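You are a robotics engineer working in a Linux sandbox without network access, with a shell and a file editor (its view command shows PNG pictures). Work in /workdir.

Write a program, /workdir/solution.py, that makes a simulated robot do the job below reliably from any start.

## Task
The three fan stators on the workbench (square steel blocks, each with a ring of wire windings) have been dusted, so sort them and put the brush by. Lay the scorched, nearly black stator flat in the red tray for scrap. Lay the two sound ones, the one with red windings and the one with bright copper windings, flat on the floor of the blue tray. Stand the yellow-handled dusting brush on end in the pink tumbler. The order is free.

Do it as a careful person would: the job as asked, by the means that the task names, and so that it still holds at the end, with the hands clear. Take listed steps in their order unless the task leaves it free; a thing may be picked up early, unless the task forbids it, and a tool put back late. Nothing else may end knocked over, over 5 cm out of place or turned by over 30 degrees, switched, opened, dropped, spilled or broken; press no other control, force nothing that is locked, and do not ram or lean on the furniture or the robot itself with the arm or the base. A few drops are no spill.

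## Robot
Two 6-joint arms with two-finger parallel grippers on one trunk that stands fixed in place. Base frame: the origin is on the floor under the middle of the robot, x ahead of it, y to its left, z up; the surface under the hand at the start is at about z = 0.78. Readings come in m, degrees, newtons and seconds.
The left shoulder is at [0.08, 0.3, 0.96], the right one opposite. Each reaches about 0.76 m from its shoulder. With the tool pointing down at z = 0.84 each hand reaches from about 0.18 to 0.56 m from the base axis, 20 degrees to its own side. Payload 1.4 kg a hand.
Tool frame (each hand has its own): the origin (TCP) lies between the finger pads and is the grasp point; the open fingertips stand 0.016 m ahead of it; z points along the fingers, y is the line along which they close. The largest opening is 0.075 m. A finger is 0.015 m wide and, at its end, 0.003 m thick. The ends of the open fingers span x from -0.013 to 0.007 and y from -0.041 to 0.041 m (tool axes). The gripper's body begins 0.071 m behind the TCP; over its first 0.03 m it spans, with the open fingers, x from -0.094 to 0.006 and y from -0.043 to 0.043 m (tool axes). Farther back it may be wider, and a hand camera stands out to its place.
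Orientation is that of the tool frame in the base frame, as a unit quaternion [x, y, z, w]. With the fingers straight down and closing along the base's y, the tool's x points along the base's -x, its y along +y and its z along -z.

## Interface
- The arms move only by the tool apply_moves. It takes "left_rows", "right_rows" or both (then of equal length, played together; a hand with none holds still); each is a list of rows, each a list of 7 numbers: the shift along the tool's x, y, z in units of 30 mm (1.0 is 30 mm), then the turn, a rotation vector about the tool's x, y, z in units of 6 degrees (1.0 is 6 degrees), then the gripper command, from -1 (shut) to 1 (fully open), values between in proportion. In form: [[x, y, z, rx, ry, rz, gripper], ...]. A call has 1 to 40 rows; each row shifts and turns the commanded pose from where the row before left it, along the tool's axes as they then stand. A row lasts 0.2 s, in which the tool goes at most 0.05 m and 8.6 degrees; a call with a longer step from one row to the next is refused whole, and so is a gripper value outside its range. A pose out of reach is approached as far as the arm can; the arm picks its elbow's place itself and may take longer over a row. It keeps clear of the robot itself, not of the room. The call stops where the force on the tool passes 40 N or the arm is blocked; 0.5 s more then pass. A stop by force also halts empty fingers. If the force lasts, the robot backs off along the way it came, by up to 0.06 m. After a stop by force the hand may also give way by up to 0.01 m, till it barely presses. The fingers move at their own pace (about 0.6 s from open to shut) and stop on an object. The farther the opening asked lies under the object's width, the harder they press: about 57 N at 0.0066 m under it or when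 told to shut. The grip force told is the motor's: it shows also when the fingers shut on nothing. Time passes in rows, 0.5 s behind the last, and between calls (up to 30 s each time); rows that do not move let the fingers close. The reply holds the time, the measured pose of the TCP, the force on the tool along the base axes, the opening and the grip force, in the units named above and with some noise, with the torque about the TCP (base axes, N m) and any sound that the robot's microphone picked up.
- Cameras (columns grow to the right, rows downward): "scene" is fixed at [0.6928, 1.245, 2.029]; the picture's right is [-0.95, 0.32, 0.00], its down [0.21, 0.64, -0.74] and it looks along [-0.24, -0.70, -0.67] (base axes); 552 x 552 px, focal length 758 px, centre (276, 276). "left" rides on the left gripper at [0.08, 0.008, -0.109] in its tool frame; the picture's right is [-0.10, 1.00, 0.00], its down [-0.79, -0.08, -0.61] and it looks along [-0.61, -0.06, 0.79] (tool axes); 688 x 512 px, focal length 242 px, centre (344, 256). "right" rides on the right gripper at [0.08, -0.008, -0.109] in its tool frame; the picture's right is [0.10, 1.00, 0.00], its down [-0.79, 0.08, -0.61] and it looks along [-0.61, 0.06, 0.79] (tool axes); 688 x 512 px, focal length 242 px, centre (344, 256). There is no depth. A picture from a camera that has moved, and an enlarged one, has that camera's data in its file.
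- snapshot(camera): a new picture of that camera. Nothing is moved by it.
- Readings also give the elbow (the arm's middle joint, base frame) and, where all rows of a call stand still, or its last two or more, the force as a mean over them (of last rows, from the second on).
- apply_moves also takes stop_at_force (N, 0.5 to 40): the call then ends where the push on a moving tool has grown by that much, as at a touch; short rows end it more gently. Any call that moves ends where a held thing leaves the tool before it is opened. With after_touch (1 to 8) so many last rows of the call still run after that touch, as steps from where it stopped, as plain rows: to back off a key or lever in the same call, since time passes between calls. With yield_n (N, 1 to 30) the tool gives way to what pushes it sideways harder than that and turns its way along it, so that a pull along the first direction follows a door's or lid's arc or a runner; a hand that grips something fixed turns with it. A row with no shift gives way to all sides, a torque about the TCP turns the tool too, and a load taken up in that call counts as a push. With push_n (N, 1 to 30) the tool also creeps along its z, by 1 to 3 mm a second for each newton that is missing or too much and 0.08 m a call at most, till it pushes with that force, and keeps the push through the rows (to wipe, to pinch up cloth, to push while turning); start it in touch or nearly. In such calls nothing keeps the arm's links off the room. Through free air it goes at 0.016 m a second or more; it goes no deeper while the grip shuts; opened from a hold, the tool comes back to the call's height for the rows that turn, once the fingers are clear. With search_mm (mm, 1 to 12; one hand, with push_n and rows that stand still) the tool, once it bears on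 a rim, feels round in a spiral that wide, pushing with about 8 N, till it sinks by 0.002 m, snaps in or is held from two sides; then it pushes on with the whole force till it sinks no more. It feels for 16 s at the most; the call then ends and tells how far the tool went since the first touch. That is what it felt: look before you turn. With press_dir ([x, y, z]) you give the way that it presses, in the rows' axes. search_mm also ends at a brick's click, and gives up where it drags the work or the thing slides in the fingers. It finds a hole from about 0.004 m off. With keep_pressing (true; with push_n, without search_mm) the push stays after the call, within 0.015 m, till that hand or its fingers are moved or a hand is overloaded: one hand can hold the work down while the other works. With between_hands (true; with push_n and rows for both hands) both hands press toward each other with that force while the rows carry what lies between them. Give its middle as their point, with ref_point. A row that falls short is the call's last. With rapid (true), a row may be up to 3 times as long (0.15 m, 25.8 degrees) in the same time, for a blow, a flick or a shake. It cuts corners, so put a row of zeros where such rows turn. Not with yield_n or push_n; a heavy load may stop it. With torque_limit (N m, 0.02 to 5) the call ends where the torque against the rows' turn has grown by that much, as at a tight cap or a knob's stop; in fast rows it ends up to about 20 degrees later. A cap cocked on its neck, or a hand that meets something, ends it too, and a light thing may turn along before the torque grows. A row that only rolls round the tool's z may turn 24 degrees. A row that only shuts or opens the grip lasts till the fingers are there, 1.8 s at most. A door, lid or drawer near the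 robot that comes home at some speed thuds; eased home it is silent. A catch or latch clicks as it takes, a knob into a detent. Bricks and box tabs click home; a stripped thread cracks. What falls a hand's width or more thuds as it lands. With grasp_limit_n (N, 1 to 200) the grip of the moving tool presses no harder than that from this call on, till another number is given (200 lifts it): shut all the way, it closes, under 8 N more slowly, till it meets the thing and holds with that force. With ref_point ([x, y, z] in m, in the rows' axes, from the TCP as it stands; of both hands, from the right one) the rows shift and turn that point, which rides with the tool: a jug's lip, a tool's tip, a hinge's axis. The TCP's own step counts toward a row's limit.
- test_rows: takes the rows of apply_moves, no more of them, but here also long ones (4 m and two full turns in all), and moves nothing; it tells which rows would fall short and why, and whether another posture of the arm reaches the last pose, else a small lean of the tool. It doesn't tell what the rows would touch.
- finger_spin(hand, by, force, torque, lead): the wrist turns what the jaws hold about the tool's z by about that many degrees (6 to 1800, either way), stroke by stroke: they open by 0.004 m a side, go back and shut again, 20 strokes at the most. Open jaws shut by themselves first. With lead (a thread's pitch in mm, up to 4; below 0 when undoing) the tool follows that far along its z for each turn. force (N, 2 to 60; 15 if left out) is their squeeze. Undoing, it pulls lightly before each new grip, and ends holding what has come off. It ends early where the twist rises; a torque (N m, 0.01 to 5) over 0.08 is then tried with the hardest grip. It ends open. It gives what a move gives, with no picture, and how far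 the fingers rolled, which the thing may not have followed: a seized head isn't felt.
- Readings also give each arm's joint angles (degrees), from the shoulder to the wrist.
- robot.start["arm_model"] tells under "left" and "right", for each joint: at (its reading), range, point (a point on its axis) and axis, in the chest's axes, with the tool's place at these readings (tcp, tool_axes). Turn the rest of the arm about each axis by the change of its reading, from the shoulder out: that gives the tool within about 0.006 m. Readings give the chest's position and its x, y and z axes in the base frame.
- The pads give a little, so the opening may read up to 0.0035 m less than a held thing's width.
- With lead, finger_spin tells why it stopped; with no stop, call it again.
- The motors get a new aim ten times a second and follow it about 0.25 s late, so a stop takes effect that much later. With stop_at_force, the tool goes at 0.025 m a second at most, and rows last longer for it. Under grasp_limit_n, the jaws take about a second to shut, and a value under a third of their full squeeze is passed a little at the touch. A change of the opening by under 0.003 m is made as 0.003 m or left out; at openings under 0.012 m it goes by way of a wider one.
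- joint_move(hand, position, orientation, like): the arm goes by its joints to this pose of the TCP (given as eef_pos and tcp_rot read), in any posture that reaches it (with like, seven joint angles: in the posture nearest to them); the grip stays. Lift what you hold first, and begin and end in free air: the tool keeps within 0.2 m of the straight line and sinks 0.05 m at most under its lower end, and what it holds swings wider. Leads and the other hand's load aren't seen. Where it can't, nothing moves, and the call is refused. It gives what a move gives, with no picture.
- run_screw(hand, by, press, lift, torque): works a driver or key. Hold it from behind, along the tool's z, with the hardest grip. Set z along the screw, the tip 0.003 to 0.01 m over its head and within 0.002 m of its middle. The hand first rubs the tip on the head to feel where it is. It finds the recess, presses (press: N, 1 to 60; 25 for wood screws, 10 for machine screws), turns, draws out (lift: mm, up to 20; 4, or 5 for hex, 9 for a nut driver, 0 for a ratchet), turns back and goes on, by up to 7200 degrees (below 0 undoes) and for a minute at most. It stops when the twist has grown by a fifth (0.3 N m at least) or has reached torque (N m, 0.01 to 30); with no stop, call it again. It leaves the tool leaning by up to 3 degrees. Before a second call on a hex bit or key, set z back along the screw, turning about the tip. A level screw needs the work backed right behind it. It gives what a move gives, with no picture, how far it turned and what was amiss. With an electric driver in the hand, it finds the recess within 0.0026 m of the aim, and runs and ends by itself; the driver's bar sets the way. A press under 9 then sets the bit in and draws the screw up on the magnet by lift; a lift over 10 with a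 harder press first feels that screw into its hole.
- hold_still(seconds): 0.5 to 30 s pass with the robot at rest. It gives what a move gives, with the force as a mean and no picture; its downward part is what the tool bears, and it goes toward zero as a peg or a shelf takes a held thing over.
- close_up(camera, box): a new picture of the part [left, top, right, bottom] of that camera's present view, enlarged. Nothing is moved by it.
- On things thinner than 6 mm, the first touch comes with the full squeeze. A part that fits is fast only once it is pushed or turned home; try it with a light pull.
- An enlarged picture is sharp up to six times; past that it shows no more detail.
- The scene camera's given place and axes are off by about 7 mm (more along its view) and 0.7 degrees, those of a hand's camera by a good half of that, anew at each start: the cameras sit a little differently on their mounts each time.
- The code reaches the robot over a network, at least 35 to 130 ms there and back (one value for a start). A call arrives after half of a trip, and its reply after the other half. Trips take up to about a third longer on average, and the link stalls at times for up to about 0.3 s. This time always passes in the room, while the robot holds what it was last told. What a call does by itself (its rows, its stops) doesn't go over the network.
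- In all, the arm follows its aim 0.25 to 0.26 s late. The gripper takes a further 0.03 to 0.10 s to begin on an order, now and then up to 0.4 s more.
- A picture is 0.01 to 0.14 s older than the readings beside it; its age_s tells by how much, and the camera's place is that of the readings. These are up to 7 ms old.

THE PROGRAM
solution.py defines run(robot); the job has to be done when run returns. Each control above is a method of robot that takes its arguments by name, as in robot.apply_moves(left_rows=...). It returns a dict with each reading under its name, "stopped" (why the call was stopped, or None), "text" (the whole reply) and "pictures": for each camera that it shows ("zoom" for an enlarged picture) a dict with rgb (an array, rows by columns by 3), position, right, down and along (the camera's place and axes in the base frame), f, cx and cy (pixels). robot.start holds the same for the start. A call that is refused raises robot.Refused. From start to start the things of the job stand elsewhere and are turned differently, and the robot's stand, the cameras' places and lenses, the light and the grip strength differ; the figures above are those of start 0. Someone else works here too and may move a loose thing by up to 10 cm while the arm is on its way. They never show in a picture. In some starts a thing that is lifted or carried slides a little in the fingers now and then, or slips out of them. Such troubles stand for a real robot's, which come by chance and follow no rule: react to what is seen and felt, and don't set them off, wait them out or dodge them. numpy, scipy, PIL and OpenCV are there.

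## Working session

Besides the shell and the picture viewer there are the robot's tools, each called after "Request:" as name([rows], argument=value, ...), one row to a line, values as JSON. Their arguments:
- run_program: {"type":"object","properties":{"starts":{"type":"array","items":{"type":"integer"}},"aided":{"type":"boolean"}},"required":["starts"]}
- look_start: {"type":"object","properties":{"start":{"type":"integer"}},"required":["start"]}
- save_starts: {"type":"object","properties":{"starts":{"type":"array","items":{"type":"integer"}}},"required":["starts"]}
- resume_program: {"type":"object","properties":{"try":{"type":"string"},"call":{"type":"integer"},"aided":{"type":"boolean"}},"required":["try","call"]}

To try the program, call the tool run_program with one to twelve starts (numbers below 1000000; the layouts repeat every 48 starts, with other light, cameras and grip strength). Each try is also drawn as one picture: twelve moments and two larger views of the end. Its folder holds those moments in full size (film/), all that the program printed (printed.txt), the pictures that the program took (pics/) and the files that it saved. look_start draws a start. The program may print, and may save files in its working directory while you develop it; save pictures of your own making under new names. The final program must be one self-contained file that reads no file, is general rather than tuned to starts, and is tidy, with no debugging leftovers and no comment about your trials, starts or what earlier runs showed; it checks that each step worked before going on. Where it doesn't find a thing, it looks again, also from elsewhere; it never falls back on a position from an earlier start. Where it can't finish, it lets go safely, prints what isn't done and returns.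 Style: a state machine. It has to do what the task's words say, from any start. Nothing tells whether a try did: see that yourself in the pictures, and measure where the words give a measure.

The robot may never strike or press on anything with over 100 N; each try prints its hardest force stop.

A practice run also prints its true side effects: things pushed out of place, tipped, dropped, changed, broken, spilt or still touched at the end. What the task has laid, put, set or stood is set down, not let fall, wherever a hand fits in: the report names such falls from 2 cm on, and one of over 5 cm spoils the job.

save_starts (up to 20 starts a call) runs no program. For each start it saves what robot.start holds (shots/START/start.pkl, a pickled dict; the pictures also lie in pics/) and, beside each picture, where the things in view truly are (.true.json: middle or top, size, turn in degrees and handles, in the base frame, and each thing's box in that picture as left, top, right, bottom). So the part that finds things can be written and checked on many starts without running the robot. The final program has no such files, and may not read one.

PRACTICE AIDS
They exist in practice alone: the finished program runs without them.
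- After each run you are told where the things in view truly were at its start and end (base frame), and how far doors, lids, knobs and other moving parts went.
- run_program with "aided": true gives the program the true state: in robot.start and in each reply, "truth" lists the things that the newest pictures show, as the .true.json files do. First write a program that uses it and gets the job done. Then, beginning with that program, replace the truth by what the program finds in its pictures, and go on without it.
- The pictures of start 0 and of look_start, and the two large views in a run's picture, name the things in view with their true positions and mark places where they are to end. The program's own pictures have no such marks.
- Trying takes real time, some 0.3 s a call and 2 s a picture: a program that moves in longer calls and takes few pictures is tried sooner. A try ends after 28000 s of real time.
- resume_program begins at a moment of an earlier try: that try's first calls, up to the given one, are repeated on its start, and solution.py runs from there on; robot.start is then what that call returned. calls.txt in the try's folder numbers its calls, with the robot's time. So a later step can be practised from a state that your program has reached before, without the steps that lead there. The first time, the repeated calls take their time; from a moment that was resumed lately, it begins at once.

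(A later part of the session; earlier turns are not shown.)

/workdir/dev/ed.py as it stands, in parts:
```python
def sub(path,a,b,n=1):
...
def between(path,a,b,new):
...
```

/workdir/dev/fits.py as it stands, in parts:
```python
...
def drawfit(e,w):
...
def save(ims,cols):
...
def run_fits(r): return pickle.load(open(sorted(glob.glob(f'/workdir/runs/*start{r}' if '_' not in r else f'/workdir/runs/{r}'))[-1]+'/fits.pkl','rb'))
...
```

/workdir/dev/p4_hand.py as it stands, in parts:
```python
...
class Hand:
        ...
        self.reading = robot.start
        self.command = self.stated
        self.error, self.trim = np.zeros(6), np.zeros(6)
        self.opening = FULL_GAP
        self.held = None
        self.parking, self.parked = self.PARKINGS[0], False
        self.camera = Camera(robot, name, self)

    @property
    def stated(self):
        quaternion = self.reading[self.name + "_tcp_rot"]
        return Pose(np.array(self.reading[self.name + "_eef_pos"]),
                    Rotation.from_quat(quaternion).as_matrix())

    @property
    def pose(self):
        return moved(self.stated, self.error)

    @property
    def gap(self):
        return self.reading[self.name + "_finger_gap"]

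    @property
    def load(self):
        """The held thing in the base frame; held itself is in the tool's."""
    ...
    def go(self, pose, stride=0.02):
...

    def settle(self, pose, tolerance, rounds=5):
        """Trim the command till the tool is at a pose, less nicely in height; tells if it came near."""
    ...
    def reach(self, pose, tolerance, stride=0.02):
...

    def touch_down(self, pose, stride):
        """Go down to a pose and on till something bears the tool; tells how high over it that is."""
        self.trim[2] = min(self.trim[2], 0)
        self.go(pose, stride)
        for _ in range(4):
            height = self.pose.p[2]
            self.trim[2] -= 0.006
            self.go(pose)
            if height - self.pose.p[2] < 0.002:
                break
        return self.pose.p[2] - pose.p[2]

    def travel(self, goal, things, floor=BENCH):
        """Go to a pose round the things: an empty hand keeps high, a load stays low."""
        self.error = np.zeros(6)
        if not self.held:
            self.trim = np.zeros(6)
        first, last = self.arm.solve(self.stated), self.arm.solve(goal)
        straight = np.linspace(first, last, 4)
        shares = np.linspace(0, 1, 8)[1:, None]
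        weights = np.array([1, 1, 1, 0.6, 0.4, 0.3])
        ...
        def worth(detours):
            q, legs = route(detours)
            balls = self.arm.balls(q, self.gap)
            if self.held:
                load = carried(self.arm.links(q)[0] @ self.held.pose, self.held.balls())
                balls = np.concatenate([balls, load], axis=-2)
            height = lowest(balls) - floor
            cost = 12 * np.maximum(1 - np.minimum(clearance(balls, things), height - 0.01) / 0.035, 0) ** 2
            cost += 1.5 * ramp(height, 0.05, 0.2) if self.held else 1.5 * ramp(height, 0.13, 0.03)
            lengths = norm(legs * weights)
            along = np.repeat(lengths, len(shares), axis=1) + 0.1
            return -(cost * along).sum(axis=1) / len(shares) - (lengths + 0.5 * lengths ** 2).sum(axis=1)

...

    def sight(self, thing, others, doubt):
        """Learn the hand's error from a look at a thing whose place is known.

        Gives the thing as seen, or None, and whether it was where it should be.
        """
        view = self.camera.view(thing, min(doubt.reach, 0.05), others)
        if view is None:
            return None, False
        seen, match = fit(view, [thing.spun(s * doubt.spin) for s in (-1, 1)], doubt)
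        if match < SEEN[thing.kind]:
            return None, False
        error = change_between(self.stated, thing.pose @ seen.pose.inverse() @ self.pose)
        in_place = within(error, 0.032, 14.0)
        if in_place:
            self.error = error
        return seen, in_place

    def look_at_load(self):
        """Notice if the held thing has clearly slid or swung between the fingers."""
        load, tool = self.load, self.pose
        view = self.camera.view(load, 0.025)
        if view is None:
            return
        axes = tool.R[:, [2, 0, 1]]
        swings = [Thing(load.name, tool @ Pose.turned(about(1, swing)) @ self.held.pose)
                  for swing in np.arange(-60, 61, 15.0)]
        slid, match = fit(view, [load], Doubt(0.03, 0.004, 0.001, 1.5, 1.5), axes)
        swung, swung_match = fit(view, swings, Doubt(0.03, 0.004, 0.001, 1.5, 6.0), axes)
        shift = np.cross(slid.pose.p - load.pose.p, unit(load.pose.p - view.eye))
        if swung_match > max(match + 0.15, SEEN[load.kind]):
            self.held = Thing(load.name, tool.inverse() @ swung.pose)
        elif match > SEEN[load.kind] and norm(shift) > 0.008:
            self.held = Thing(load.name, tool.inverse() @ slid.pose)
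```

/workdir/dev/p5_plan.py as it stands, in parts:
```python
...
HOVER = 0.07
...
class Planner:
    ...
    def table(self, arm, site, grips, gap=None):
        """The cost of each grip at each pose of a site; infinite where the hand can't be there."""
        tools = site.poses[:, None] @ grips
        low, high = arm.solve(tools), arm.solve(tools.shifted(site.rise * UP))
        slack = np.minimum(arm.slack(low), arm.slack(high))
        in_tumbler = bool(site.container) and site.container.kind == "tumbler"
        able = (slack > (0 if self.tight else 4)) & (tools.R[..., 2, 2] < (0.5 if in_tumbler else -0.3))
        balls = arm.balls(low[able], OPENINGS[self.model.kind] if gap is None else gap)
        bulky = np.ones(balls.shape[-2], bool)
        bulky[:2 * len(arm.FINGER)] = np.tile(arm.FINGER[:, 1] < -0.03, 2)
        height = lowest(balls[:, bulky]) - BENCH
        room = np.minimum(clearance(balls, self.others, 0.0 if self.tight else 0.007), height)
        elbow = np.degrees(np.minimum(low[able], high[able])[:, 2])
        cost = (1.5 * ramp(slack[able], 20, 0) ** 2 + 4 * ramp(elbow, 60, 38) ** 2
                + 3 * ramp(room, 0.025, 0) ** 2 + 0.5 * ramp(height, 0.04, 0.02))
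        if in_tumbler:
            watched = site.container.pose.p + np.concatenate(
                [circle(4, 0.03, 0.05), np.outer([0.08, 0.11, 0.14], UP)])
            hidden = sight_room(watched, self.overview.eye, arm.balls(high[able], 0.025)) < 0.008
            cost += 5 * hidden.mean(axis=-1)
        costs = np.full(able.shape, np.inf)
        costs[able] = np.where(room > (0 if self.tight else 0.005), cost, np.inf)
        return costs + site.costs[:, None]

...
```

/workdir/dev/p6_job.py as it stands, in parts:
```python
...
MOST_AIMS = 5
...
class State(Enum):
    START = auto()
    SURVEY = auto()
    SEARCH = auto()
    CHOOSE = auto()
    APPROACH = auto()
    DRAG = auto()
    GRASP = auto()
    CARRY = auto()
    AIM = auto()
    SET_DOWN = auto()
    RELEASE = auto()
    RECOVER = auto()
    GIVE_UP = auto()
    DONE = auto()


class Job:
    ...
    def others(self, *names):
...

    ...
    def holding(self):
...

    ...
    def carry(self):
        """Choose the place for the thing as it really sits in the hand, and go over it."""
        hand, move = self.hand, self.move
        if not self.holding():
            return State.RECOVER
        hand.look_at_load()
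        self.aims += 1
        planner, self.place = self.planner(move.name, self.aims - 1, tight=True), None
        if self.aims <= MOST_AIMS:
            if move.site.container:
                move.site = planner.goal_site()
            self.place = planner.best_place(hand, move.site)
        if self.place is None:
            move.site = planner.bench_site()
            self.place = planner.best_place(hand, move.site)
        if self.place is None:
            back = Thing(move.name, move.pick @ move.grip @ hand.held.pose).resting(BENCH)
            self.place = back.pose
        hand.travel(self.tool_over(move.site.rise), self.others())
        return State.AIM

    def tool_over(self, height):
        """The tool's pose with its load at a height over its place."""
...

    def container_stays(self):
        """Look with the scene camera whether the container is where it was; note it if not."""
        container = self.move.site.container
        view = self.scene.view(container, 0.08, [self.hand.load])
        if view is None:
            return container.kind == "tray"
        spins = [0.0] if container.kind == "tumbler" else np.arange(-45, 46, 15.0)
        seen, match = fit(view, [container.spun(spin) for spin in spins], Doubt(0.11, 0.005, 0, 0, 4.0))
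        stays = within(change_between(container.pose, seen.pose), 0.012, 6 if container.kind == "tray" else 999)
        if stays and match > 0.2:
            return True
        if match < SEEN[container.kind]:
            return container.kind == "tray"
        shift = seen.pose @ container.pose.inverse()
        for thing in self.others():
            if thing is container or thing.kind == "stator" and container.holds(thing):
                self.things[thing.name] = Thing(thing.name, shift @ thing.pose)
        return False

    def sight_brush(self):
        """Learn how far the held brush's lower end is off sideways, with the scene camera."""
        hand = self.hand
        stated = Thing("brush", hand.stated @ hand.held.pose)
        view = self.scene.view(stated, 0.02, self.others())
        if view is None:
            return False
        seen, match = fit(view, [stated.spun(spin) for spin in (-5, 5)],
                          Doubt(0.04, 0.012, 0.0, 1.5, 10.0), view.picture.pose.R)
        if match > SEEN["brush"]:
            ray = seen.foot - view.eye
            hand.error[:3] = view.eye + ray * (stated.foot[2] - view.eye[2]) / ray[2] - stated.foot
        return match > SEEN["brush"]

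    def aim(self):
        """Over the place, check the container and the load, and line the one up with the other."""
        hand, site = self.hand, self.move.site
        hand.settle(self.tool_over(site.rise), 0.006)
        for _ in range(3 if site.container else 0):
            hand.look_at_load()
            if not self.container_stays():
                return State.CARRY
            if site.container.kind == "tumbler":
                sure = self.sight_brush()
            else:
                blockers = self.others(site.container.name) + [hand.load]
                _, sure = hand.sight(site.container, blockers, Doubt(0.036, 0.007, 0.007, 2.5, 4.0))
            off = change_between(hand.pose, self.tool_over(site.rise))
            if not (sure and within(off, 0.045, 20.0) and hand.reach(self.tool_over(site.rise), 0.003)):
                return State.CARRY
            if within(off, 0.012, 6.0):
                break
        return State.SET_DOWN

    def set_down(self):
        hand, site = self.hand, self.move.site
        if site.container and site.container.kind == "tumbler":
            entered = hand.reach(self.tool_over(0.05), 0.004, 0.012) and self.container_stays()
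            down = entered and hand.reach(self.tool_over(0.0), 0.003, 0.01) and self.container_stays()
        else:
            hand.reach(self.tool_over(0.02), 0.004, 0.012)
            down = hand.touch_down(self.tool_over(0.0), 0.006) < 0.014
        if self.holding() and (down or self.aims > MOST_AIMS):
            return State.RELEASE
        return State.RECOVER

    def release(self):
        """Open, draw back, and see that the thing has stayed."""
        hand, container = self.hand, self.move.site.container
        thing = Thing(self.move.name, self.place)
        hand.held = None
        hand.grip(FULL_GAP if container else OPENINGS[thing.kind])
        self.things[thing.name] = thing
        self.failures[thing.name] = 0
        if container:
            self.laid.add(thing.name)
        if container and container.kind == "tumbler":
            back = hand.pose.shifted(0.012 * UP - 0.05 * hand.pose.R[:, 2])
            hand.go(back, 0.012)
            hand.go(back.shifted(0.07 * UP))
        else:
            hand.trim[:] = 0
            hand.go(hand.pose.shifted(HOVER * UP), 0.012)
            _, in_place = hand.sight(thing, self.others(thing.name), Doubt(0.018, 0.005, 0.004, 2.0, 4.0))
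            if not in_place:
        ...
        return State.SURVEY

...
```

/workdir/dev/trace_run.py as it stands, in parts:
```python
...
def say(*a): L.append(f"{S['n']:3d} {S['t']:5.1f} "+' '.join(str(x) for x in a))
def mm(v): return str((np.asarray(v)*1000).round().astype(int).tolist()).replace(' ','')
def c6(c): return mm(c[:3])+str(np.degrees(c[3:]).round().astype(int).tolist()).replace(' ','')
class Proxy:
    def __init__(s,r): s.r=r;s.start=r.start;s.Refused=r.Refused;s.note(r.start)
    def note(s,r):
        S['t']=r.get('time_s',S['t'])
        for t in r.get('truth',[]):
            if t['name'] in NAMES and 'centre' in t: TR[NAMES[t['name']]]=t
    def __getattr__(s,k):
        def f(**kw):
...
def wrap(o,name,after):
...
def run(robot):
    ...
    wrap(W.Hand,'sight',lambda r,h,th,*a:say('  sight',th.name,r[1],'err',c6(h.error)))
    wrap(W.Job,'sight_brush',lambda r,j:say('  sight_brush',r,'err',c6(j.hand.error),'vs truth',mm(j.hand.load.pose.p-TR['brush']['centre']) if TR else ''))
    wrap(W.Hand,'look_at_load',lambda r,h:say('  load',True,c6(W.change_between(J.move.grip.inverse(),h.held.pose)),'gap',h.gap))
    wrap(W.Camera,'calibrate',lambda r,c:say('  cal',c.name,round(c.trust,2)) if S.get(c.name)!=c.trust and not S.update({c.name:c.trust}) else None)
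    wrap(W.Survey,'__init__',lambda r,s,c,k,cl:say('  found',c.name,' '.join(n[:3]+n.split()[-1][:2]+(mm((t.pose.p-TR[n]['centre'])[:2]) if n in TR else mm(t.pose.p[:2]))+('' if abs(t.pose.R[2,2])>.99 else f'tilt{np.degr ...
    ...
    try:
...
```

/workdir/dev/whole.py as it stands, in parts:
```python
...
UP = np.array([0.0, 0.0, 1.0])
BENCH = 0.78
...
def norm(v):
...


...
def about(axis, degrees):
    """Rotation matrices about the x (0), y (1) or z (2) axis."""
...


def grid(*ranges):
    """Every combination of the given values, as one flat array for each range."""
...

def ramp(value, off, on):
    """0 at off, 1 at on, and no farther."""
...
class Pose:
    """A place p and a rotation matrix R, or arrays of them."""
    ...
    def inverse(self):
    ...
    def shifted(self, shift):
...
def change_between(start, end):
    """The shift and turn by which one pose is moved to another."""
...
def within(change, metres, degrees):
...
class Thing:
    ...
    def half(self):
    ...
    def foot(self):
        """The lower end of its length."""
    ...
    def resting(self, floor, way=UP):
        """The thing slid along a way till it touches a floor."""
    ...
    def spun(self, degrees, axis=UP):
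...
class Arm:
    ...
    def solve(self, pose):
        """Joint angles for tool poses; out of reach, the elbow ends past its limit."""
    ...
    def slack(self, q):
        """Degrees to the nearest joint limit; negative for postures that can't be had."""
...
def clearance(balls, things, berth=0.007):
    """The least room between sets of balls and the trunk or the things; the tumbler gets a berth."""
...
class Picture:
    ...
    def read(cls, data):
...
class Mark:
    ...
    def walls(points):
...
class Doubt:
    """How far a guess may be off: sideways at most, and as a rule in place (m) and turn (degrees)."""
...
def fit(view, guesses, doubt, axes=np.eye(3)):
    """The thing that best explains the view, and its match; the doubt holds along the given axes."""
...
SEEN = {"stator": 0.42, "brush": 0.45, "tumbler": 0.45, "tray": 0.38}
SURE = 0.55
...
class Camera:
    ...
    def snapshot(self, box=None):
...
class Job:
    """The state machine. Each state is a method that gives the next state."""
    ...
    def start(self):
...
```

View /workdir/view/a.png

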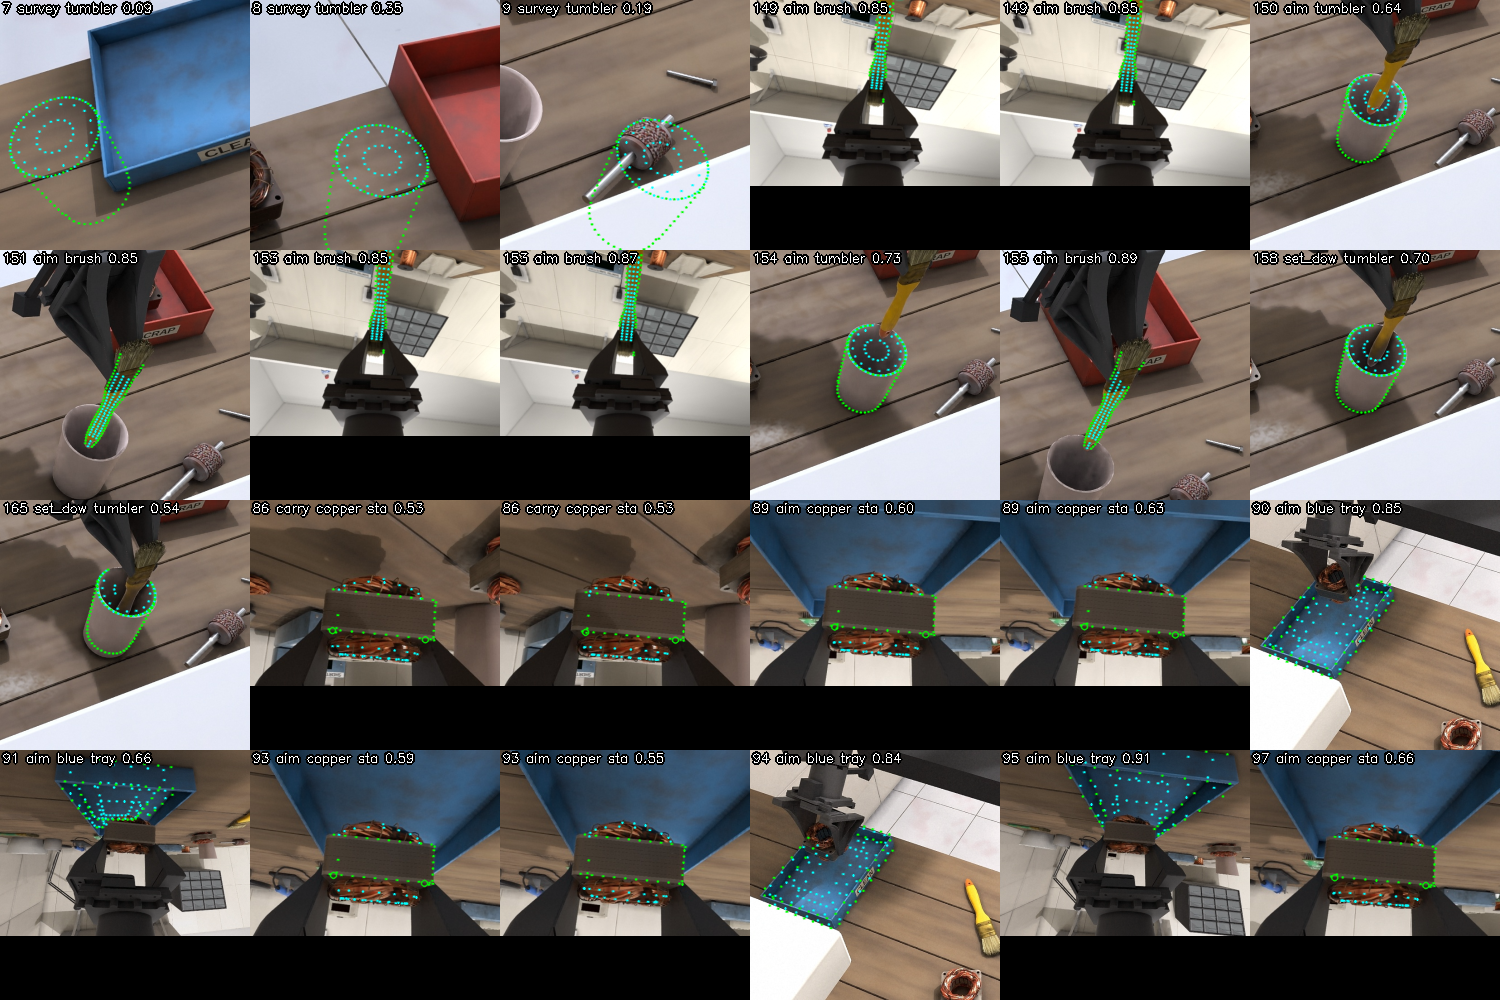

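```bash
cd /workdir/dev; cat ed.py; cat > e1.py <<'EOF'
from ed import *
H='p4_hand.py';J='p6_job.py';P='p5_plan.py'
between(H,'    def touch_down(','    def travel(','''    def touch_down(self, pose, stride):
        """Go down to a pose and on till something bears the tool; tells how high over it that is."""
        if self.held:  # as the floor takes the load, the trim against its weight has to go
            self.go(pose, stride)
            self.trim = np.zeros(6)
        self.trim[2] = min(self.trim[2], 0)
        self.go(pose, stride)
        for _ in range(4):
            height = self.pose.p[2]
            self.trim[2] -= 0.006
            self.go(pose)
            if height - self.pose.p[2] < 0.002:
                break
        return self.pose.p[2] - pose.p[2]

''')
sub(H,'''            cost = 12 * np.maximum(1 - np.minimum(clearance(balls, things), height - 0.01) / 0.035, 0) ** 2
''','''            room = np.minimum(clearance(balls, things, berth=0.025), height - 0.01)
            cost = 12 * np.maximum(1 - room / 0.035, 0) ** 2
''')
between(H,'    def sight(','    def look_at_load(','''    def vantage(self, pose, thing):
        """A level tool's pose, rolled and drawn back so that its camera shows a thing below."""
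        roll, pitch, back = grid([-90.0, 90.0], np.arange(0, 31, 10.0), np.arange(0, 0.13, 0.02))
        poses = pose @ Pose(np.outer(back, -UP), about(1, pitch) @ about(2, roll))
        aside, _, ahead = ((poses @ self.camera.seat).inverse() @ thing.pose).p.T
        q = self.arm.solve(poses)
        costs = (norm((q - self.arm.solve(pose))[:, :5]) + 4 * ramp(self.arm.slack(q), 5, -15)
                 + 3 * ramp(np.abs(aside) / ahead, 0.85, 1.5))
        return poses[costs.argmin()]

    def sight(self, thing, others, doubt, limit=0.032):
        """Learn the hand's error, up to a limit, from a look at a thing whose place is known.

        Gives the thing as seen, or None, and whether it was where it should be.
        """
        view = self.camera.view(thing, min(doubt.reach, 0.05), others)
        if view is None:
            return None, False
        if thing.kind == "tumbler":
            guesses = [thing.resting(BENCH + step * doubt.height) for step in range(-3, 4)]
        else:
            guesses = [thing.spun(sign * doubt.spin) for sign in (-1, 1)]
        seen, match = fit(view, guesses, doubt)
        if match < SEEN[thing.kind]:
            return None, False
        error = change_between(self.stated, thing.pose @ seen.pose.inverse() @ self.pose)
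        in_place = within(error, limit, 14.0)
        if in_place:
            self.error = error
        return seen, in_place

''')
sub(J,'''    SET_DOWN = auto()
''','''    SET_DOWN = auto()
    AIM_BRUSH = auto()
    STAND_BRUSH = auto()
''')
sub(J,'''        hand.travel(self.tool_over(move.site.rise), self.others())
        return State.AIM
''','''        over = self.tool_over(move.site.rise)
        if move.site.in_tumbler:
            hand.travel(hand.vantage(over.shifted(0.02 * UP), move.site.container), self.others())
            return State.AIM_BRUSH
        hand.travel(over, self.others())
        return State.AIM
''')
sub(J,'''        if view is None:
            return container.kind == "tray"
''','''        if view is None:
            return True
''')
between(J,'        if stays and match > 0.2:','        shift = seen.pose','''        if stays or match < SEEN[container.kind]:
            return True
''')
between(J,'    def sight_brush(','    def release(','''    def aim(self):
        """Over the place, check the tray and the load, and line the one up with the other."""
        hand, site = self.hand, self.move.site
        hand.settle(self.tool_over(site.rise), 0.006)
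        for _ in range(3 if site.container else 0):
            hand.look_at_load()
            if not self.container_stays():
                return State.CARRY
            blockers = self.others(site.container.name) + [hand.load]
            _, sure = hand.sight(site.container, blockers, Doubt(0.036, 0.007, 0.007, 2.5, 4.0))
            off = change_between(hand.pose, self.tool_over(site.rise))
            if not (sure and within(off, 0.045, 20.0) and hand.reach(self.tool_over(site.rise), 0.003)):
                return State.CARRY
            if within(off, 0.012, 6.0):
                break
        return State.SET_DOWN

    def set_down(self):
        hand = self.hand
        hand.reach(self.tool_over(0.02), 0.004, 0.012)
        down = hand.touch_down(self.tool_over(0.0), 0.006) < 0.014
        if self.holding() and (down or self.aims > MOST_AIMS):
            return State.RELEASE
        return State.RECOVER

    def sight_brush(self):
        """Learn how far the held brush's lower end is off sideways, if the scene camera shows it."""
        hand, load = self.hand, self.hand.load
        view = self.scene.view(load, 0.02, self.others())
        if view:
            seen, match = fit(view, [load.spun(spin) for spin in (-5, 5)],
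                              Doubt(0.03, 0.008, 0.0, 1.5, 10.0), view.picture.pose.R)
            ray = seen.foot - view.eye
            if match > SURE:
                hand.error[:3] += view.eye + ray * (load.foot[2] - view.eye[2]) / ray[2] - load.foot

    def aim_brush(self):
        """Measure the tumbler from beside it, then line the brush up over its mouth."""
        hand, site = self.hand, self.move.site
        doubt = Doubt(0.06, 0.015, 0.012, 3.0, 0.0)
        if not (self.container_stays() and hand.sight(site.container, self.others("tumbler"), doubt, 0.06)[1]):
            return State.CARRY
        hand.reach(self.tool_over(site.rise), 0.006)
        hand.look_at_load()
        self.sight_brush()
        off = change_between(hand.pose, self.tool_over(site.rise))
        if within(off, 0.03, 12.0) and hand.reach(self.tool_over(site.rise), 0.003) and self.container_stays():
            return State.STAND_BRUSH
        return State.CARRY

    def stand_brush(self):
        """Lower it in two steps, untrimmed in the last so as not to lean on the tumbler."""
        hand = self.hand
        if not (hand.reach(self.tool_over(0.045), 0.004, 0.012) and self.container_stays()):
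            return State.RECOVER
        hand.go(self.tool_over(0.0), 0.008)
        down = within(change_between(hand.pose, self.tool_over(0.0)), 0.02, 6.0)
        return State.RELEASE if down and self.holding() else State.RECOVER

''')
sub(J,'''        if container and container.kind == "tumbler":
            back''','''        if self.move.site.in_tumbler:
            back''')
sub(P,'''    @property
    def rise(self):
        """How far over its pose a thing is clear of the container's walls."""
        return 2 * self.container.half[2] + 0.02 if self.container else HOVER
''','''    @property
    def in_tumbler(self):
        return bool(self.container) and self.container.kind == "tumbler"

    @property
    def rise(self):
        """How far over its pose a thing is clear of the container's walls."""
        return 2 * self.container.half[2] + 0.02 if self.container else HOVER
''')
sub(P,'''        in_tumbler = bool(site.container) and site.container.kind == "tumbler"
''','')
sub(P,'(0.5 if in_tumbler else','(0.5 if site.in_tumbler else')
sub(P,'        if in_tumbler:','        if site.in_tumbler:')
T='trace_run.py'
sub(T,"lambda r,j:say('  sight_brush',r,'err',c6(j.hand.error),'vs truth',mm(j.hand.load.pose.p-TR['brush']['centre']) if TR else ''))","lambda r,j:say('  sight_brush',True,'err',c6(j.hand.error),'vs truth',mm(j.hand.load.pose.p-TR['brush']['centre']) if TR else ''))")
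sub(T,"'gap',h.gap))\n    wrap(W.Camera","'gap',h.gap,'tr',mm(h.load.pose.p-TR[h.held.name]['centre']) if TR else ''))\n    wrap(W.Camera")
EOF
python3 e1.py; python3 build.py; cat common.py | head -40; cat vt.py | head -40
```

```text
def sub(path,a,b,n=1):
    s=open(path).read();assert s.count(a)==n,(path,a,s.count(a));open(path,'w').write(s.replace(a,b))
def between(path,a,b,new):
    s=open(path).read();assert s.count(a)==1,(path,a,s.count(a));i=s.index(a);j=s.index(b,i) if b else len(s);open(path,'w').write(s[:i]+new+s[j:])
1734 lines
import pickle, json, numpy as np, cv2
def load(s):
    d=pickle.load(open(f'/workdir/shots/{s}/start.pkl','rb'))
    return d
def truth(s):
    out={}
    lst=[]
    for c in ('scene','left','right'):
        t=json.load(open(f'/workdir/shots/{s}/pics/000_{c}.true.json'))
        for th in t['things']:
            key=(th['name'],tuple(th.get('centre',th.get('top'))))
            if key not in out:
                out[key]=th; th['cam']=c
    return list(out.values())
import pickle,glob,time,sys
from p5_plan import *
NAMES={'scorched fan stator':'scorched stator','red fan stator':'red stator','copper fan stator':'copper stator','yellow dusting brush':'brush','pink tumbler':'tumbler','red tray':'red tray','blue tray':'blue tray'}
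def logs(pat='../runs/00[78]*'):
    for r in sorted(glob.glob(pat)):
        try: yield r.split('/')[-1],pickle.load(open(r+'/log.pkl','rb'))
        except FileNotFoundError: pass
def as_thing(t): return Thing(NAMES[t['name']],Pose(np.array(t['centre'],float),about(2,float(t['yaw']))))
def yaw(th): return np.degrees(np.arctan2(th.pose.R[1,0],th.pose.R[0,0]))
def tilt(th): return np.degrees(np.arccos(np.clip(abs(th.pose.R[2,2]),-1,1)))
def draw(view,th=None,marks=None,w=320,text=''):
    pic=view.picture;k=w/max(pic.size);im=cv2.resize(pic.rgb,None,fx=k,fy=k,interpolation=cv2.INTER_AREA)
    for m in (marks or marks_in(view,th)) if th else ():
        for u,v in pic.project(th.pose.to_world(m.points))*k:
            if abs(u)<1e4 and abs(v)<1e4 and m.weight>0: cv2.circle(im,(int(u*8-4),int(v*8-4)),24 if m.feature=='hole' else 5,(0,255,0) if m.feature in('edge','hole') else (0,255,255),1 if m.feature=='hole' else -1,cv2.LINE_AA,3)
    c=np.zeros((w,w,3),np.uint8);c[:im.shape[0],:im.shape[1]]=im[:w,:w];cv2.putText(c,text,(2,12),0,.42,(0,0,0),3);cv2.putText(c,text,(2,12),0,.42,(255,255,255));return c
def save(ims,cols,path='/workdir/view/a.png'):
    ims=list(ims)
    while len(ims)%cols: ims.append(ims[0]*0)
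    cv2.imwrite(path,np.vstack([np.hstack(ims[i:i+cols]) for i in range(0,len(ims),cols)])[...,::-1])
def view_of(e,**k):
    pic=Picture(cv2.imdecode(e['rgb'],1),Pose(*e['pose']),e['f'],e['c'])
    return View(pic,norm(pic.pose.p-e['p']),**k)
def mm(v): return str((np.asarray(v)*1000).round().astype(int).tolist()).replace(' ','')
def c6(c): return mm(c[:3])+str(np.degrees(c[3:]).round().astype(int).tolist()).replace(' ','')
```

Request:
resume_program(try="015_start100", call=116, aided=true)

```text
start 100: the program crashed; ended at 123 s after 0 calls; force stops 0; side effects: none; picture: runs/016_start100/film.png
truly, at the start (base frame, m): scorched fan stator middle [0.414, 0.036, 0.802], turned -1.0 degrees; red tray top [0.428, 0.27, 0.783], turned 84.0 degrees; red fan stator middle [0.572, -0.128, 0.799], turned -97.0 degrees; blue tray top [0.413, -0.413, 0.783], turned 90.0 degrees; copper fan stator middle [0.55, -0.001, 0.804], turned 92.0 degrees; yellow dusting brush middle [0.412, -0.11, 0.785], turned 73.0 degrees; pink tumbler middle [0.623, 0.089, 0.829], turned 71.0 degrees; red tray middle [0.428, 0.27, 0.805], turned 84.0 degrees; blue tray middle [0.413, -0.413, 0.794], turned 90.0 degrees; stator bolt middle [0.617, 0.3, 0.783], turned -130.0 degrees; fan rotor middle [0.667, 0.201, 0.796], turned -70.0 degrees; fan regulator board middle [0.68, -0.425, 0.788], turned -86.0 degrees; hank of copper wire middle [0.815, -0.195, 0.786], turned -80.0 degrees
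truly, at the end (base frame, m): scorched fan stator middle [0.426, 0.268, 0.805], turned -7.0 degrees; red tray top [0.428, 0.27, 0.783], turned 84.0 degrees; red fan stator middle [0.417, -0.449, 0.802], turned 180.0 degrees; blue tray top [0.413, -0.413, 0.783], turned 90.0 degrees; copper fan stator middle [0.552, -0.054, 0.804], turned 91.0 degrees; yellow dusting brush middle [0.412, -0.11, 0.785], turned 73.0 degrees; pink tumbler middle [0.623, 0.089, 0.829], turned 71.0 degrees; fan rotor middle [0.667, 0.201, 0.796], turned -70.0 degrees; red tray middle [0.428, 0.27, 0.805], turned 84.0 degrees; hank of copper wire middle [0.815, -0.195, 0.786], turned -80.0 degrees; stator bolt middle [0.617, 0.3, 0.783], turned -130.0 degrees; test key middle [0.882, -0.072, 0.832], slid to -0.0 (shut 0.0, open 0.002); reel of solder middle [0.905, 0.115, 0.792], turned -90.0 degrees; stator bolt middle [0.685, 0.333, 0.783], turned -60.0 degrees; tester power key middle [0.932, -0.072, 0.832], slid to -0.0 (shut 0.0, open 0.002); hank of burnt wire middle [0.845, -0.275, 0.786], turned -80.0 degrees
truly, parts that move: test key slides from 0 (shut) to 2 (open) mm: -0 at the start, -0 to -0 on the way, -0 at the end; tester power key slides from 0 (shut) to 2 (open) mm: -0 at the start, -0 to -0 on the way, -0 at the end; bench scale tare button slides from 0 (shut) to 2 (open) mm: -0 at the start, -0 to -0 on the way, -0 at the end
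Traceback (most recent call last):
  File "/workdir/dev/trace_run.py", line 58, in run
    J=W.Job(Proxy(robot));J.run()
  File "/workdir/dev/whole.py", line 1404, in __init__
    self.hands = [Hand(robot, "left"), Hand(robot, "right")]
                  ~~~~^^^^^^^^^^^^^^^
  File "/workdir/dev/whole.py", line 968, in __init__
    self.camera = Camera(robot, name, self)
                  ~~~~~~^^^^^^^^^^^^^^^^^^^
  File "/workdir/dev/whole.py", line 743, in __init__
    self.whole = Picture.read(robot.start["pictures"][name])
                              ~~~~~~~~~~~~~~~~~~~~~~~^^^^^^
KeyError: 'left'

Traceback (most recent call last):
  File "/workdir/dev/trace_run.py", line 62, in run
    print('calls',S['n'],'t',S['t'],'real',round(time.time()-t0),'tries',dict(J.tries))
                                                                              ^
UnboundLocalError: cannot access local variable 'J' where it is not associated with a value
```

```bash
cd /workdir/dev; python3 - <<'EOF'
from ed import *
T='trace_run.py'
sub(T,"    def __init__(s,r): s.r=r;s.start=r.start;s.Refused=r.Refused;s.note(r.start)\n","""    def __init__(s,r):
        s.r=r;s.start=dict(r.start);s.Refused=r.Refused
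        if len(s.start.get('pictures',{}))<3 or 'left_eef_pos' not in s.start:
            s.start=dict(r.hold_still(seconds=0.5));s.start['pictures']={c:r.snapshot(camera=c)['pictures'][c] for c in('scene','left','right')}
        s.note(s.start)
""")
sub(T,"J=W.Job(Proxy(robot));J.run()","""J=W.Job(Proxy(robot));mode=open('/workdir/dev/mode.txt').read().split()
        for n in W.GOALS:
            if 'brush' in mode and n!='brush' or 'stators' in mode and n=='brush': J.tries[n]=99
        J.run()""")
EOF
echo brush > mode.txt
```

```text
(no output)
```

Request:
run_program(starts=[100,101,123,102], aided=true)

```text
start 100: the program ran to its end; ended at 78 s after 72 calls; force stops 0; side effects: none; picture: runs/017_start100/film.png
truly, at the start (base frame, m): scorched fan stator middle [0.414, 0.036, 0.802], turned -1.0 degrees; red tray top [0.428, 0.27, 0.783], turned 84.0 degrees; red fan stator middle [0.572, -0.128, 0.799], turned -97.0 degrees; blue tray top [0.413, -0.413, 0.783], turned 90.0 degrees; copper fan stator middle [0.55, -0.001, 0.804], turned 92.0 degrees; yellow dusting brush middle [0.412, -0.11, 0.785], turned 73.0 degrees; pink tumbler middle [0.623, 0.089, 0.829], turned 71.0 degrees; red tray middle [0.428, 0.27, 0.805], turned 84.0 degrees; blue tray middle [0.413, -0.413, 0.794], turned 90.0 degrees; stator bolt middle [0.617, 0.3, 0.783], turned -130.0 degrees; fan rotor middle [0.667, 0.201, 0.796], turned -70.0 degrees; fan regulator board middle [0.68, -0.425, 0.788], turned -86.0 degrees; hank of copper wire middle [0.815, -0.195, 0.786], turned -80.0 degrees
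truly, at the end (base frame, m): scorched fan stator middle [0.414, 0.036, 0.802], turned -1.0 degrees; red tray top [0.428, 0.27, 0.783], turned 84.0 degrees; red fan stator middle [0.572, -0.128, 0.799], turned -97.0 degrees; blue tray top [0.413, -0.413, 0.783], turned 90.0 degrees; copper fan stator middle [0.55, -0.001, 0.804], turned 92.0 degrees; yellow dusting brush middle [0.605, 0.085, 0.862], turned -172.0 degrees; pink tumbler middle [0.623, 0.089, 0.829], turned 71.0 degrees; blue tray middle [0.413, -0.413, 0.794], turned 90.0 degrees
truly, parts that move: test key slides from 0 (shut) to 2 (open) mm: -0 at the start, -0 to -0 on the way, -0 at the end; tester power key slides from 0 (shut) to 2 (open) mm: -0 at the start, -0 to -0 on the way, -0 at the end
Not done: the scorched stator is not in the red tray; the red stator is not in the blue tray; the copper stator is not in the blue tray
calls 72 t 75.4 real 68 tries {'scorched stator': 99, 'red stator': 99, 'copper stator': 99, 'brush': 1}

start 101: the program ran to its end; ended at 67 s after 63 calls; force stops 0; side effects: none; picture: runs/017_start101/film.png
truly, at the start (base frame, m): scorched fan stator middle [0.42, 0.135, 0.802], turned -135.0 degrees; red tray top [0.416, 0.296, 0.783], turned -134.0 degrees; red fan stator middle [0.528, -0.094, 0.799], turned -56.0 degrees; blue tray top [0.425, -0.325, 0.783], turned -178.0 degrees; copper fan stator middle [0.627, -0.07, 0.804], turned 34.0 degrees; yellow dusting brush middle [0.402, -0.043, 0.785], turned 43.0 degrees; pink tumbler middle [0.632, 0.109, 0.829], turned -18.0 degrees; red tray middle [0.416, 0.296, 0.805], turned -134.0 degrees; blue tray middle [0.425, -0.325, 0.794], turned -178.0 degrees; stator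 bolt middle [0.567, 0.35, 0.783], turned -130.0 degrees; fan rotor middle [0.617, 0.251, 0.796], turned -70.0 degrees; fan regulator board middle [0.63, -0.375, 0.788], turned -86.0 degrees; stator bolt middle [0.635, 0.383, 0.783], turned -60.0 degrees; fan capacitor middle [0.6, 0.54, 0.787], turned -30.0 degrees; hank of copper wire middle [0.765, -0.145, 0.786], turned -80.0 degrees; lead of the bench iron middle [0.775, -0.449, 0.786]
truly, at the end (base frame, m): scorched fan stator middle [0.42, 0.135, 0.802], turned -135.0 degrees; red tray top [0.416, 0.296, 0.783], turned -134.0 degrees; red fan stator middle [0.528, -0.094, 0.799], turned -56.0 degrees; blue tray top [0.425, -0.325, 0.783], turned -178.0 degrees; copper fan stator middle [0.627, -0.07, 0.804], turned 34.0 degrees; yellow dusting brush middle [0.634, 0.12, 0.858], turned 83.0 degrees; pink tumbler middle [0.632, 0.109, 0.829], turned -19.0 degrees; blue tray middle [0.425, -0.325, 0.794], turned -178.0 degrees; red tray middle [0.416, 0.296, 0.805], turned -134.0 degrees
truly, parts that move: test key slides from 0 (shut) to 2 (open) mm: -0 at the start, -0 to -0 on the way, -0 at the end; tester power key slides from 0 (shut) to 2 (open) mm: -0 at the start, -0 to -0 on the way, -0 at the end; third right small parts cabinet drawer slides from 0 (shut) to 125 (open) mm: 0 at the start, 0 to 0 on the way, 0 at the end; bottom right small parts cabinet drawer slides from 0 (shut) to 125 (open) mm: 0 at the start, 0 to 0 on the way, 0 at the end
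Not done: the scorched stator is not in the red tray; the red stator is not in the blue tray; the copper stator is not in the blue tray
calls 63 t 62.7 real 56 tries {'scorched stator': 99, 'red stator': 99, 'copper stator': 99, 'brush': 1}

start 123: the program ran to its end; ended at 65 s after 54 calls; force stops 0; side effects: none; picture: runs/017_start123/film.png
truly, at the start (base frame, m): scorched fan stator middle [0.442, 0.059, 0.802], turned 122.0 degrees; red tray top [0.431, 0.249, 0.783], turned -18.0 degrees; red fan stator middle [0.564, -0.166, 0.799], turned 102.0 degrees; blue tray top [0.444, -0.341, 0.783], turned 38.0 degrees; copper fan stator middle [0.643, -0.071, 0.804], turned 156.0 degrees; yellow dusting brush middle [0.523, -0.006, 0.785], turned -89.0 degrees; pink tumbler middle [0.613, 0.081, 0.829], turned -131.0 degrees; red tray middle [0.431, 0.249, 0.805], turned -18.0 degrees; blue tray middle [0.444, -0.341, 0.794], turned 38.0 degrees; stator bolt middle [0.617, 0.35, 0.783], turned -130.0 degrees; fan rotor middle [0.667, 0.251, 0.796], turned -70.0 degrees; fan regulator board middle [0.68, -0.375, 0.788], turned -86.0 degrees; stator bolt middle [0.685, 0.383, 0.783], turned -60.0 degrees; fan capacitor middle [0.65, 0.54, 0.787], turned -30.0 degrees
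truly, at the end (base frame, m): scorched fan stator middle [0.442, 0.059, 0.802], turned 122.0 degrees; red tray top [0.431, 0.249, 0.783], turned -18.0 degrees; red fan stator middle [0.564, -0.166, 0.799], turned 102.0 degrees; blue tray top [0.444, -0.341, 0.783], turned 38.0 degrees; copper fan stator middle [0.643, -0.071, 0.804], turned 156.0 degrees; yellow dusting brush middle [0.632, 0.08, 0.862], turned -5.0 degrees; pink tumbler middle [0.613, 0.081, 0.829], turned -131.0 degrees
truly, parts that move: test key slides from 0 (shut) to 2 (open) mm: -0 at the start, -0 to -0 on the way, -0 at the end; tester power key slides from 0 (shut) to 2 (open) mm: -0 at the start, -0 to -0 on the way, -0 at the end
Not done: the scorched stator is not in the red tray; the red stator is not in the blue tray; the copper stator is not in the blue tray
calls 54 t 62.0 real 53 tries {'scorched stator': 99, 'red stator': 99, 'copper stator': 99, 'brush': 1}

start 102: the program ran to its end; ended at 60 s after 53 calls; force stops 0; side effects: none; picture: runs/017_start102/film.png
truly, at the start (base frame, m): scorched fan stator middle [0.347, 0.056, 0.802], turned 91.0 degrees; red tray top [0.489, 0.176, 0.783], turned -4.0 degrees; red fan stator middle [0.578, -0.245, 0.799], turned -44.0 degrees; blue tray top [0.395, -0.262, 0.783], turned 59.0 degrees; copper fan stator middle [0.592, -0.075, 0.804], turned 35.0 degrees; yellow dusting brush middle [0.378, -0.11, 0.785], turned 0.0 degrees; pink tumbler middle [0.452, 0.026, 0.829], turned 125.0 degrees; blue tray middle [0.395, -0.262, 0.794], turned 59.0 degrees; red tray middle [0.489, 0.176, 0.805], turned -4.0 degrees; stator bolt middle [0.567, 0.3, 0.783], turned -130.0 degrees; fan rotor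 middle [0.617, 0.201, 0.796], turned -70.0 degrees; stator bolt middle [0.635, 0.333, 0.783], turned -60.0 degrees; fan regulator board middle [0.63, -0.425, 0.788], turned -86.0 degrees; fan capacitor middle [0.6, 0.49, 0.787], turned -30.0 degrees; hank of copper wire middle [0.765, -0.195, 0.786], turned -80.0 degrees; hank of burnt wire middle [0.795, -0.275, 0.786], turned -80.0 degrees
truly, at the end (base frame, m): scorched fan stator middle [0.347, 0.056, 0.802], turned 91.0 degrees; red tray top [0.489, 0.176, 0.783], turned -4.0 degrees; red fan stator middle [0.578, -0.245, 0.799], turned -44.0 degrees; blue tray top [0.395, -0.262, 0.783], turned 59.0 degrees; copper fan stator middle [0.592, -0.075, 0.804], turned 35.0 degrees; yellow dusting brush middle [0.442, 0.017, 0.86], turned -94.0 degrees; pink tumbler middle [0.452, 0.026, 0.829], turned 125.0 degrees; blue tray middle [0.395, -0.262, 0.794], turned 59.0 degrees
truly, parts that move: test key slides from 0 (shut) to 2 (open) mm: -0 at the start, -0 to -0 on the way, -0 at the end
Not done: the scorched stator is not in the red tray; the red stator is not in the blue tray; the copper stator is not in the blue tray
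calls 53 t 55.9 real 53 tries {'scorched stator': 99, 'red stator': 99, 'copper stator': 99, 'brush': 1}
```

```bash
cd /workdir/dev; for d in ../runs/017*; do echo == $d; sed -n '/AIM_BRUSH/,/SEARCH/p' $d/trace.txt | grep -v "fit brush 0.[89]" | cut -c10-130; done; python3 fits.py 017_start100:30-60:aim_brush 017_start101:30-60:aim_brush | tail -1; python3 - <<'EOF'
from fits import *
F=[e for r in ('100','101','123','102') for e in run_fits('017_start'+r) if e['state']=='aim_brush' and e['name']=='tumbler' and e['pose'][0][2]<1.5]
save([drawfit(e,340) for e in F],4)
EOF
```

```text
== ../runs/017_start100
 AIM_BRUSH
   fit tumbler 0.79 d [-2,16,0]
 CARRY
   fit brush 0.79 d [8,-3,-1]
   load True [0,0,0][0,0,0] gap 0.0251 tr [-13,9,13]
 AIM_BRUSH
   fit tumbler 0.77 d [0,0,0]
   fit tumbler 0.81 d [-6,26,61]
   sight tumbler True err [17,0,-19][-7,3,0]
   load True [4,0,17][0,0,-1] gap 0.0251 tr [19,-1,7]
   sight_brush True err [8,-1,-19][-7,3,0] vs truth [11,-2,7]
   fit tumbler 0.69 d [1,0,0]
 STAND_BRUSH
   fit tumbler 0.67 d [1,0,0]
 RELEASE z [-2] true [-10,-2,-8]
 SURVEY
   found scene redtr[0,1] blutr[0,-3] scost[0,0] redst[0,-1] copst[1,0] brubr[6,-2]tilt77
 SEARCH
== ../runs/017_start101
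 AIM_BRUSH
   fit tumbler 0.79 d [0,0,0]
   fit tumbler 0.82 d [11,13,68]
   sight tumbler True err [7,-10,-31][-1,6,0]
   settle True [3,-1,-8][0,1,0] trim [2,0,0][0,0,0]
   load True [8,0,4][0,0,1] gap 0.0251 tr [-3,0,-6]
   fit brush 0.77 d [4,-2,-2]
   sight_brush True err [11,-10,-31][-1,6,0] vs truth [2,0,-6]
   fit tumbler 0.78 d [0,0,0]
 STAND_BRUSH
   fit tumbler 0.69 d [0,0,0]
 RELEASE z [1] true [0,-1,7]
 SURVEY
   found scene tumtu[-2,-2] redtr[-1,-2] blutr[-3,0] scost[-1,-2] redst[-1,-1] copst[-2,-1] brubr[-3,8]tilt69
 SEARCH
== ../runs/017_start102
 AIM_BRUSH
   fit tumbler 0.81 d [0,0,0]
   fit tumbler 0.80 d [-2,5,50]
   sight tumbler True err [8,1,-12][-1,2,0]
   load True [0,0,0][0,0,0] gap 0.025 tr [-1,0,3]
   sight_brush True err [13,1,-12][-1,2,0] vs truth [4,1,3]
   fit tumbler 0.80 d [0,0,0]
 STAND_BRUSH
   settle True [1,-1,-5][0,0,0] trim [-2,3,0][0,1,0]
   fit tumbler 0.68 d [0,0,0]
 RELEASE z [5] true [-3,0,2]
 SURVEY
   found scene tumtu[-1,-2] redtr[-1,-3] blutr[-2,-3] scost[0,-2] redst[-2,-4] copst[-1,-3] brubr[6,5]tilt76
 SEARCH
== ../runs/017_start123
 AIM_BRUSH
   fit tumbler 0.71 d [0,0,0]
   fit tumbler 0.81 d [5,-14,32]
   sight tumbler True err [-12,13,3][0,-2,0]
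   load True [0,0,0][0,0,0] gap 0.0252 tr [2,7,-16]
   fit brush 0.76 d [-4,-5,3]
   sight_brush True err [-23,9,3][0,-2,0] vs truth [-9,3,-16]
   fit tumbler 0.73 d [0,0,0]
 STAND_BRUSH
   settle True [-2,-1,-7][0,0,0] trim [2,1,-1][0,0,0]
   fit tumbler 0.61 d [0,0,0]
 RELEASE z [7] true [12,-1,22]
 SURVEY
   found scene redtr[-2,1] blutr[-1,2] scost[-1,1] redst[-1,2] copst[-1,2] brubr[-7,-4]tilt76
 SEARCH
13
```

View /workdir/view/a.png

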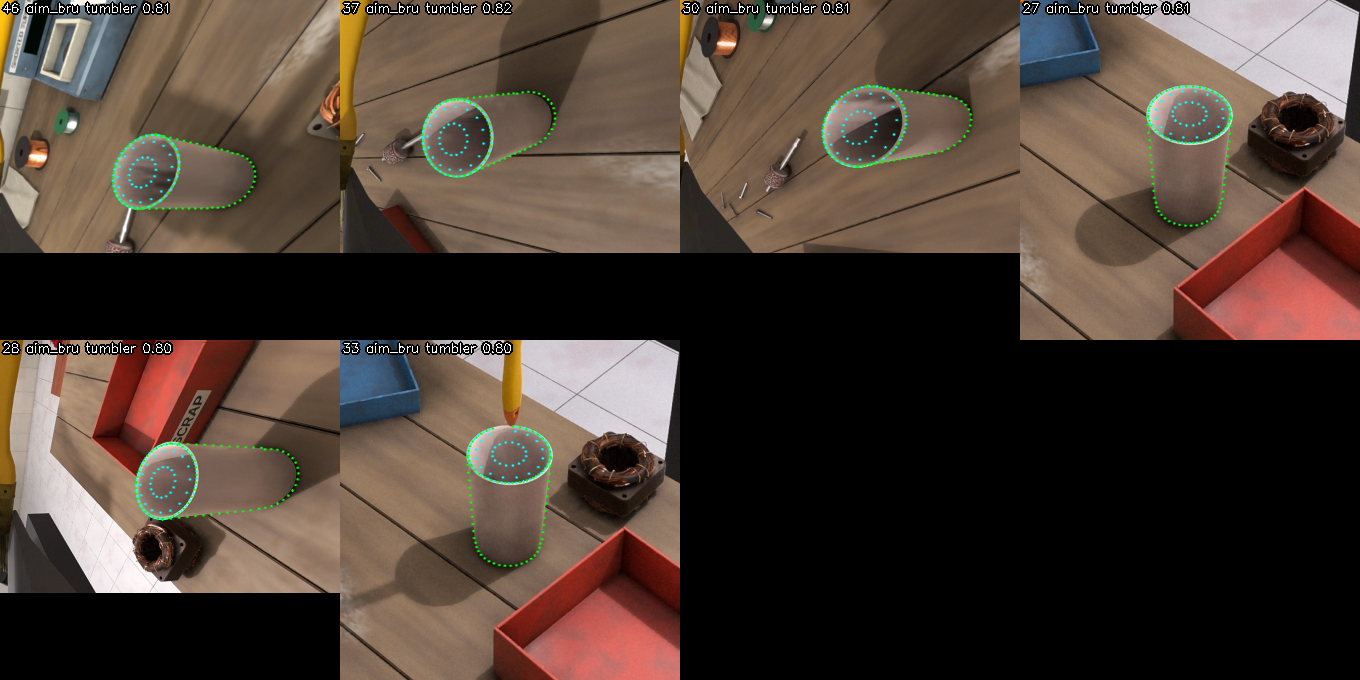

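```bash
cd /workdir/dev; sed -n '/move brush/,/AIM_BRUSH/p' ../runs/017_start123/trace.txt | cut -c1-130; grep "fit brush" ../runs/017_start123/trace.txt | tail -4;  python3 - <<'EOF'
from fits import *
F=[]
for r in ('100','101','123'):
    E=[e for e in run_fits('017_start'+r) if e['state'] in('aim_brush','carry') and e['name']=='brush']
    F+=[E[0],E[-3],E[-1]]
save([drawfit(e,440) for e in F],3)
EOF
```

```text
 13   9.9   move brush right cost 2.9 lean -10 grip [39,0,12]  to tumbler
 13   9.9 APPROACH
 15  18.5   cal right 1.13
 17  19.4   fit brush 0.96 d [-4,-1,-4]
 17  19.4   sight brush True err [2,-1,3][1,0,-2]
 19  21.8   settle True [1,0,2][0,0,0] trim [-4,0,-11][-1,1,0]
 20  21.8   fit brush 0.96 d [3,-1,1]
 20  21.8   sight brush True err [-1,1,2][1,0,-2]
 21  22.9   settle True [0,0,3][0,-1,0] trim [0,-1,-7][-1,1,0]
 21  22.9 GRASP
 23  25.5   touch 3 trim -13
 24  26.5   gap 0.0252
 26  29.3 CARRY
 27  29.3   fit brush 0.87 d [-1,-3,0]
 27  29.3   fit brush 0.95 d [-1,27,21]
 27  29.3   load True [0,0,0][0,0,0] gap 0.0252 tr [1,2,1]
 28  38.4 AIM_BRUSH
 27  29.3   fit brush 0.95 d [-1,27,21]
 33  43.8   fit brush 0.86 d [3,0,2]
 33  43.8   fit brush 0.94 d [-14,-9,-26]
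 34  43.8   fit brush 0.76 d [-4,-5,3]
```

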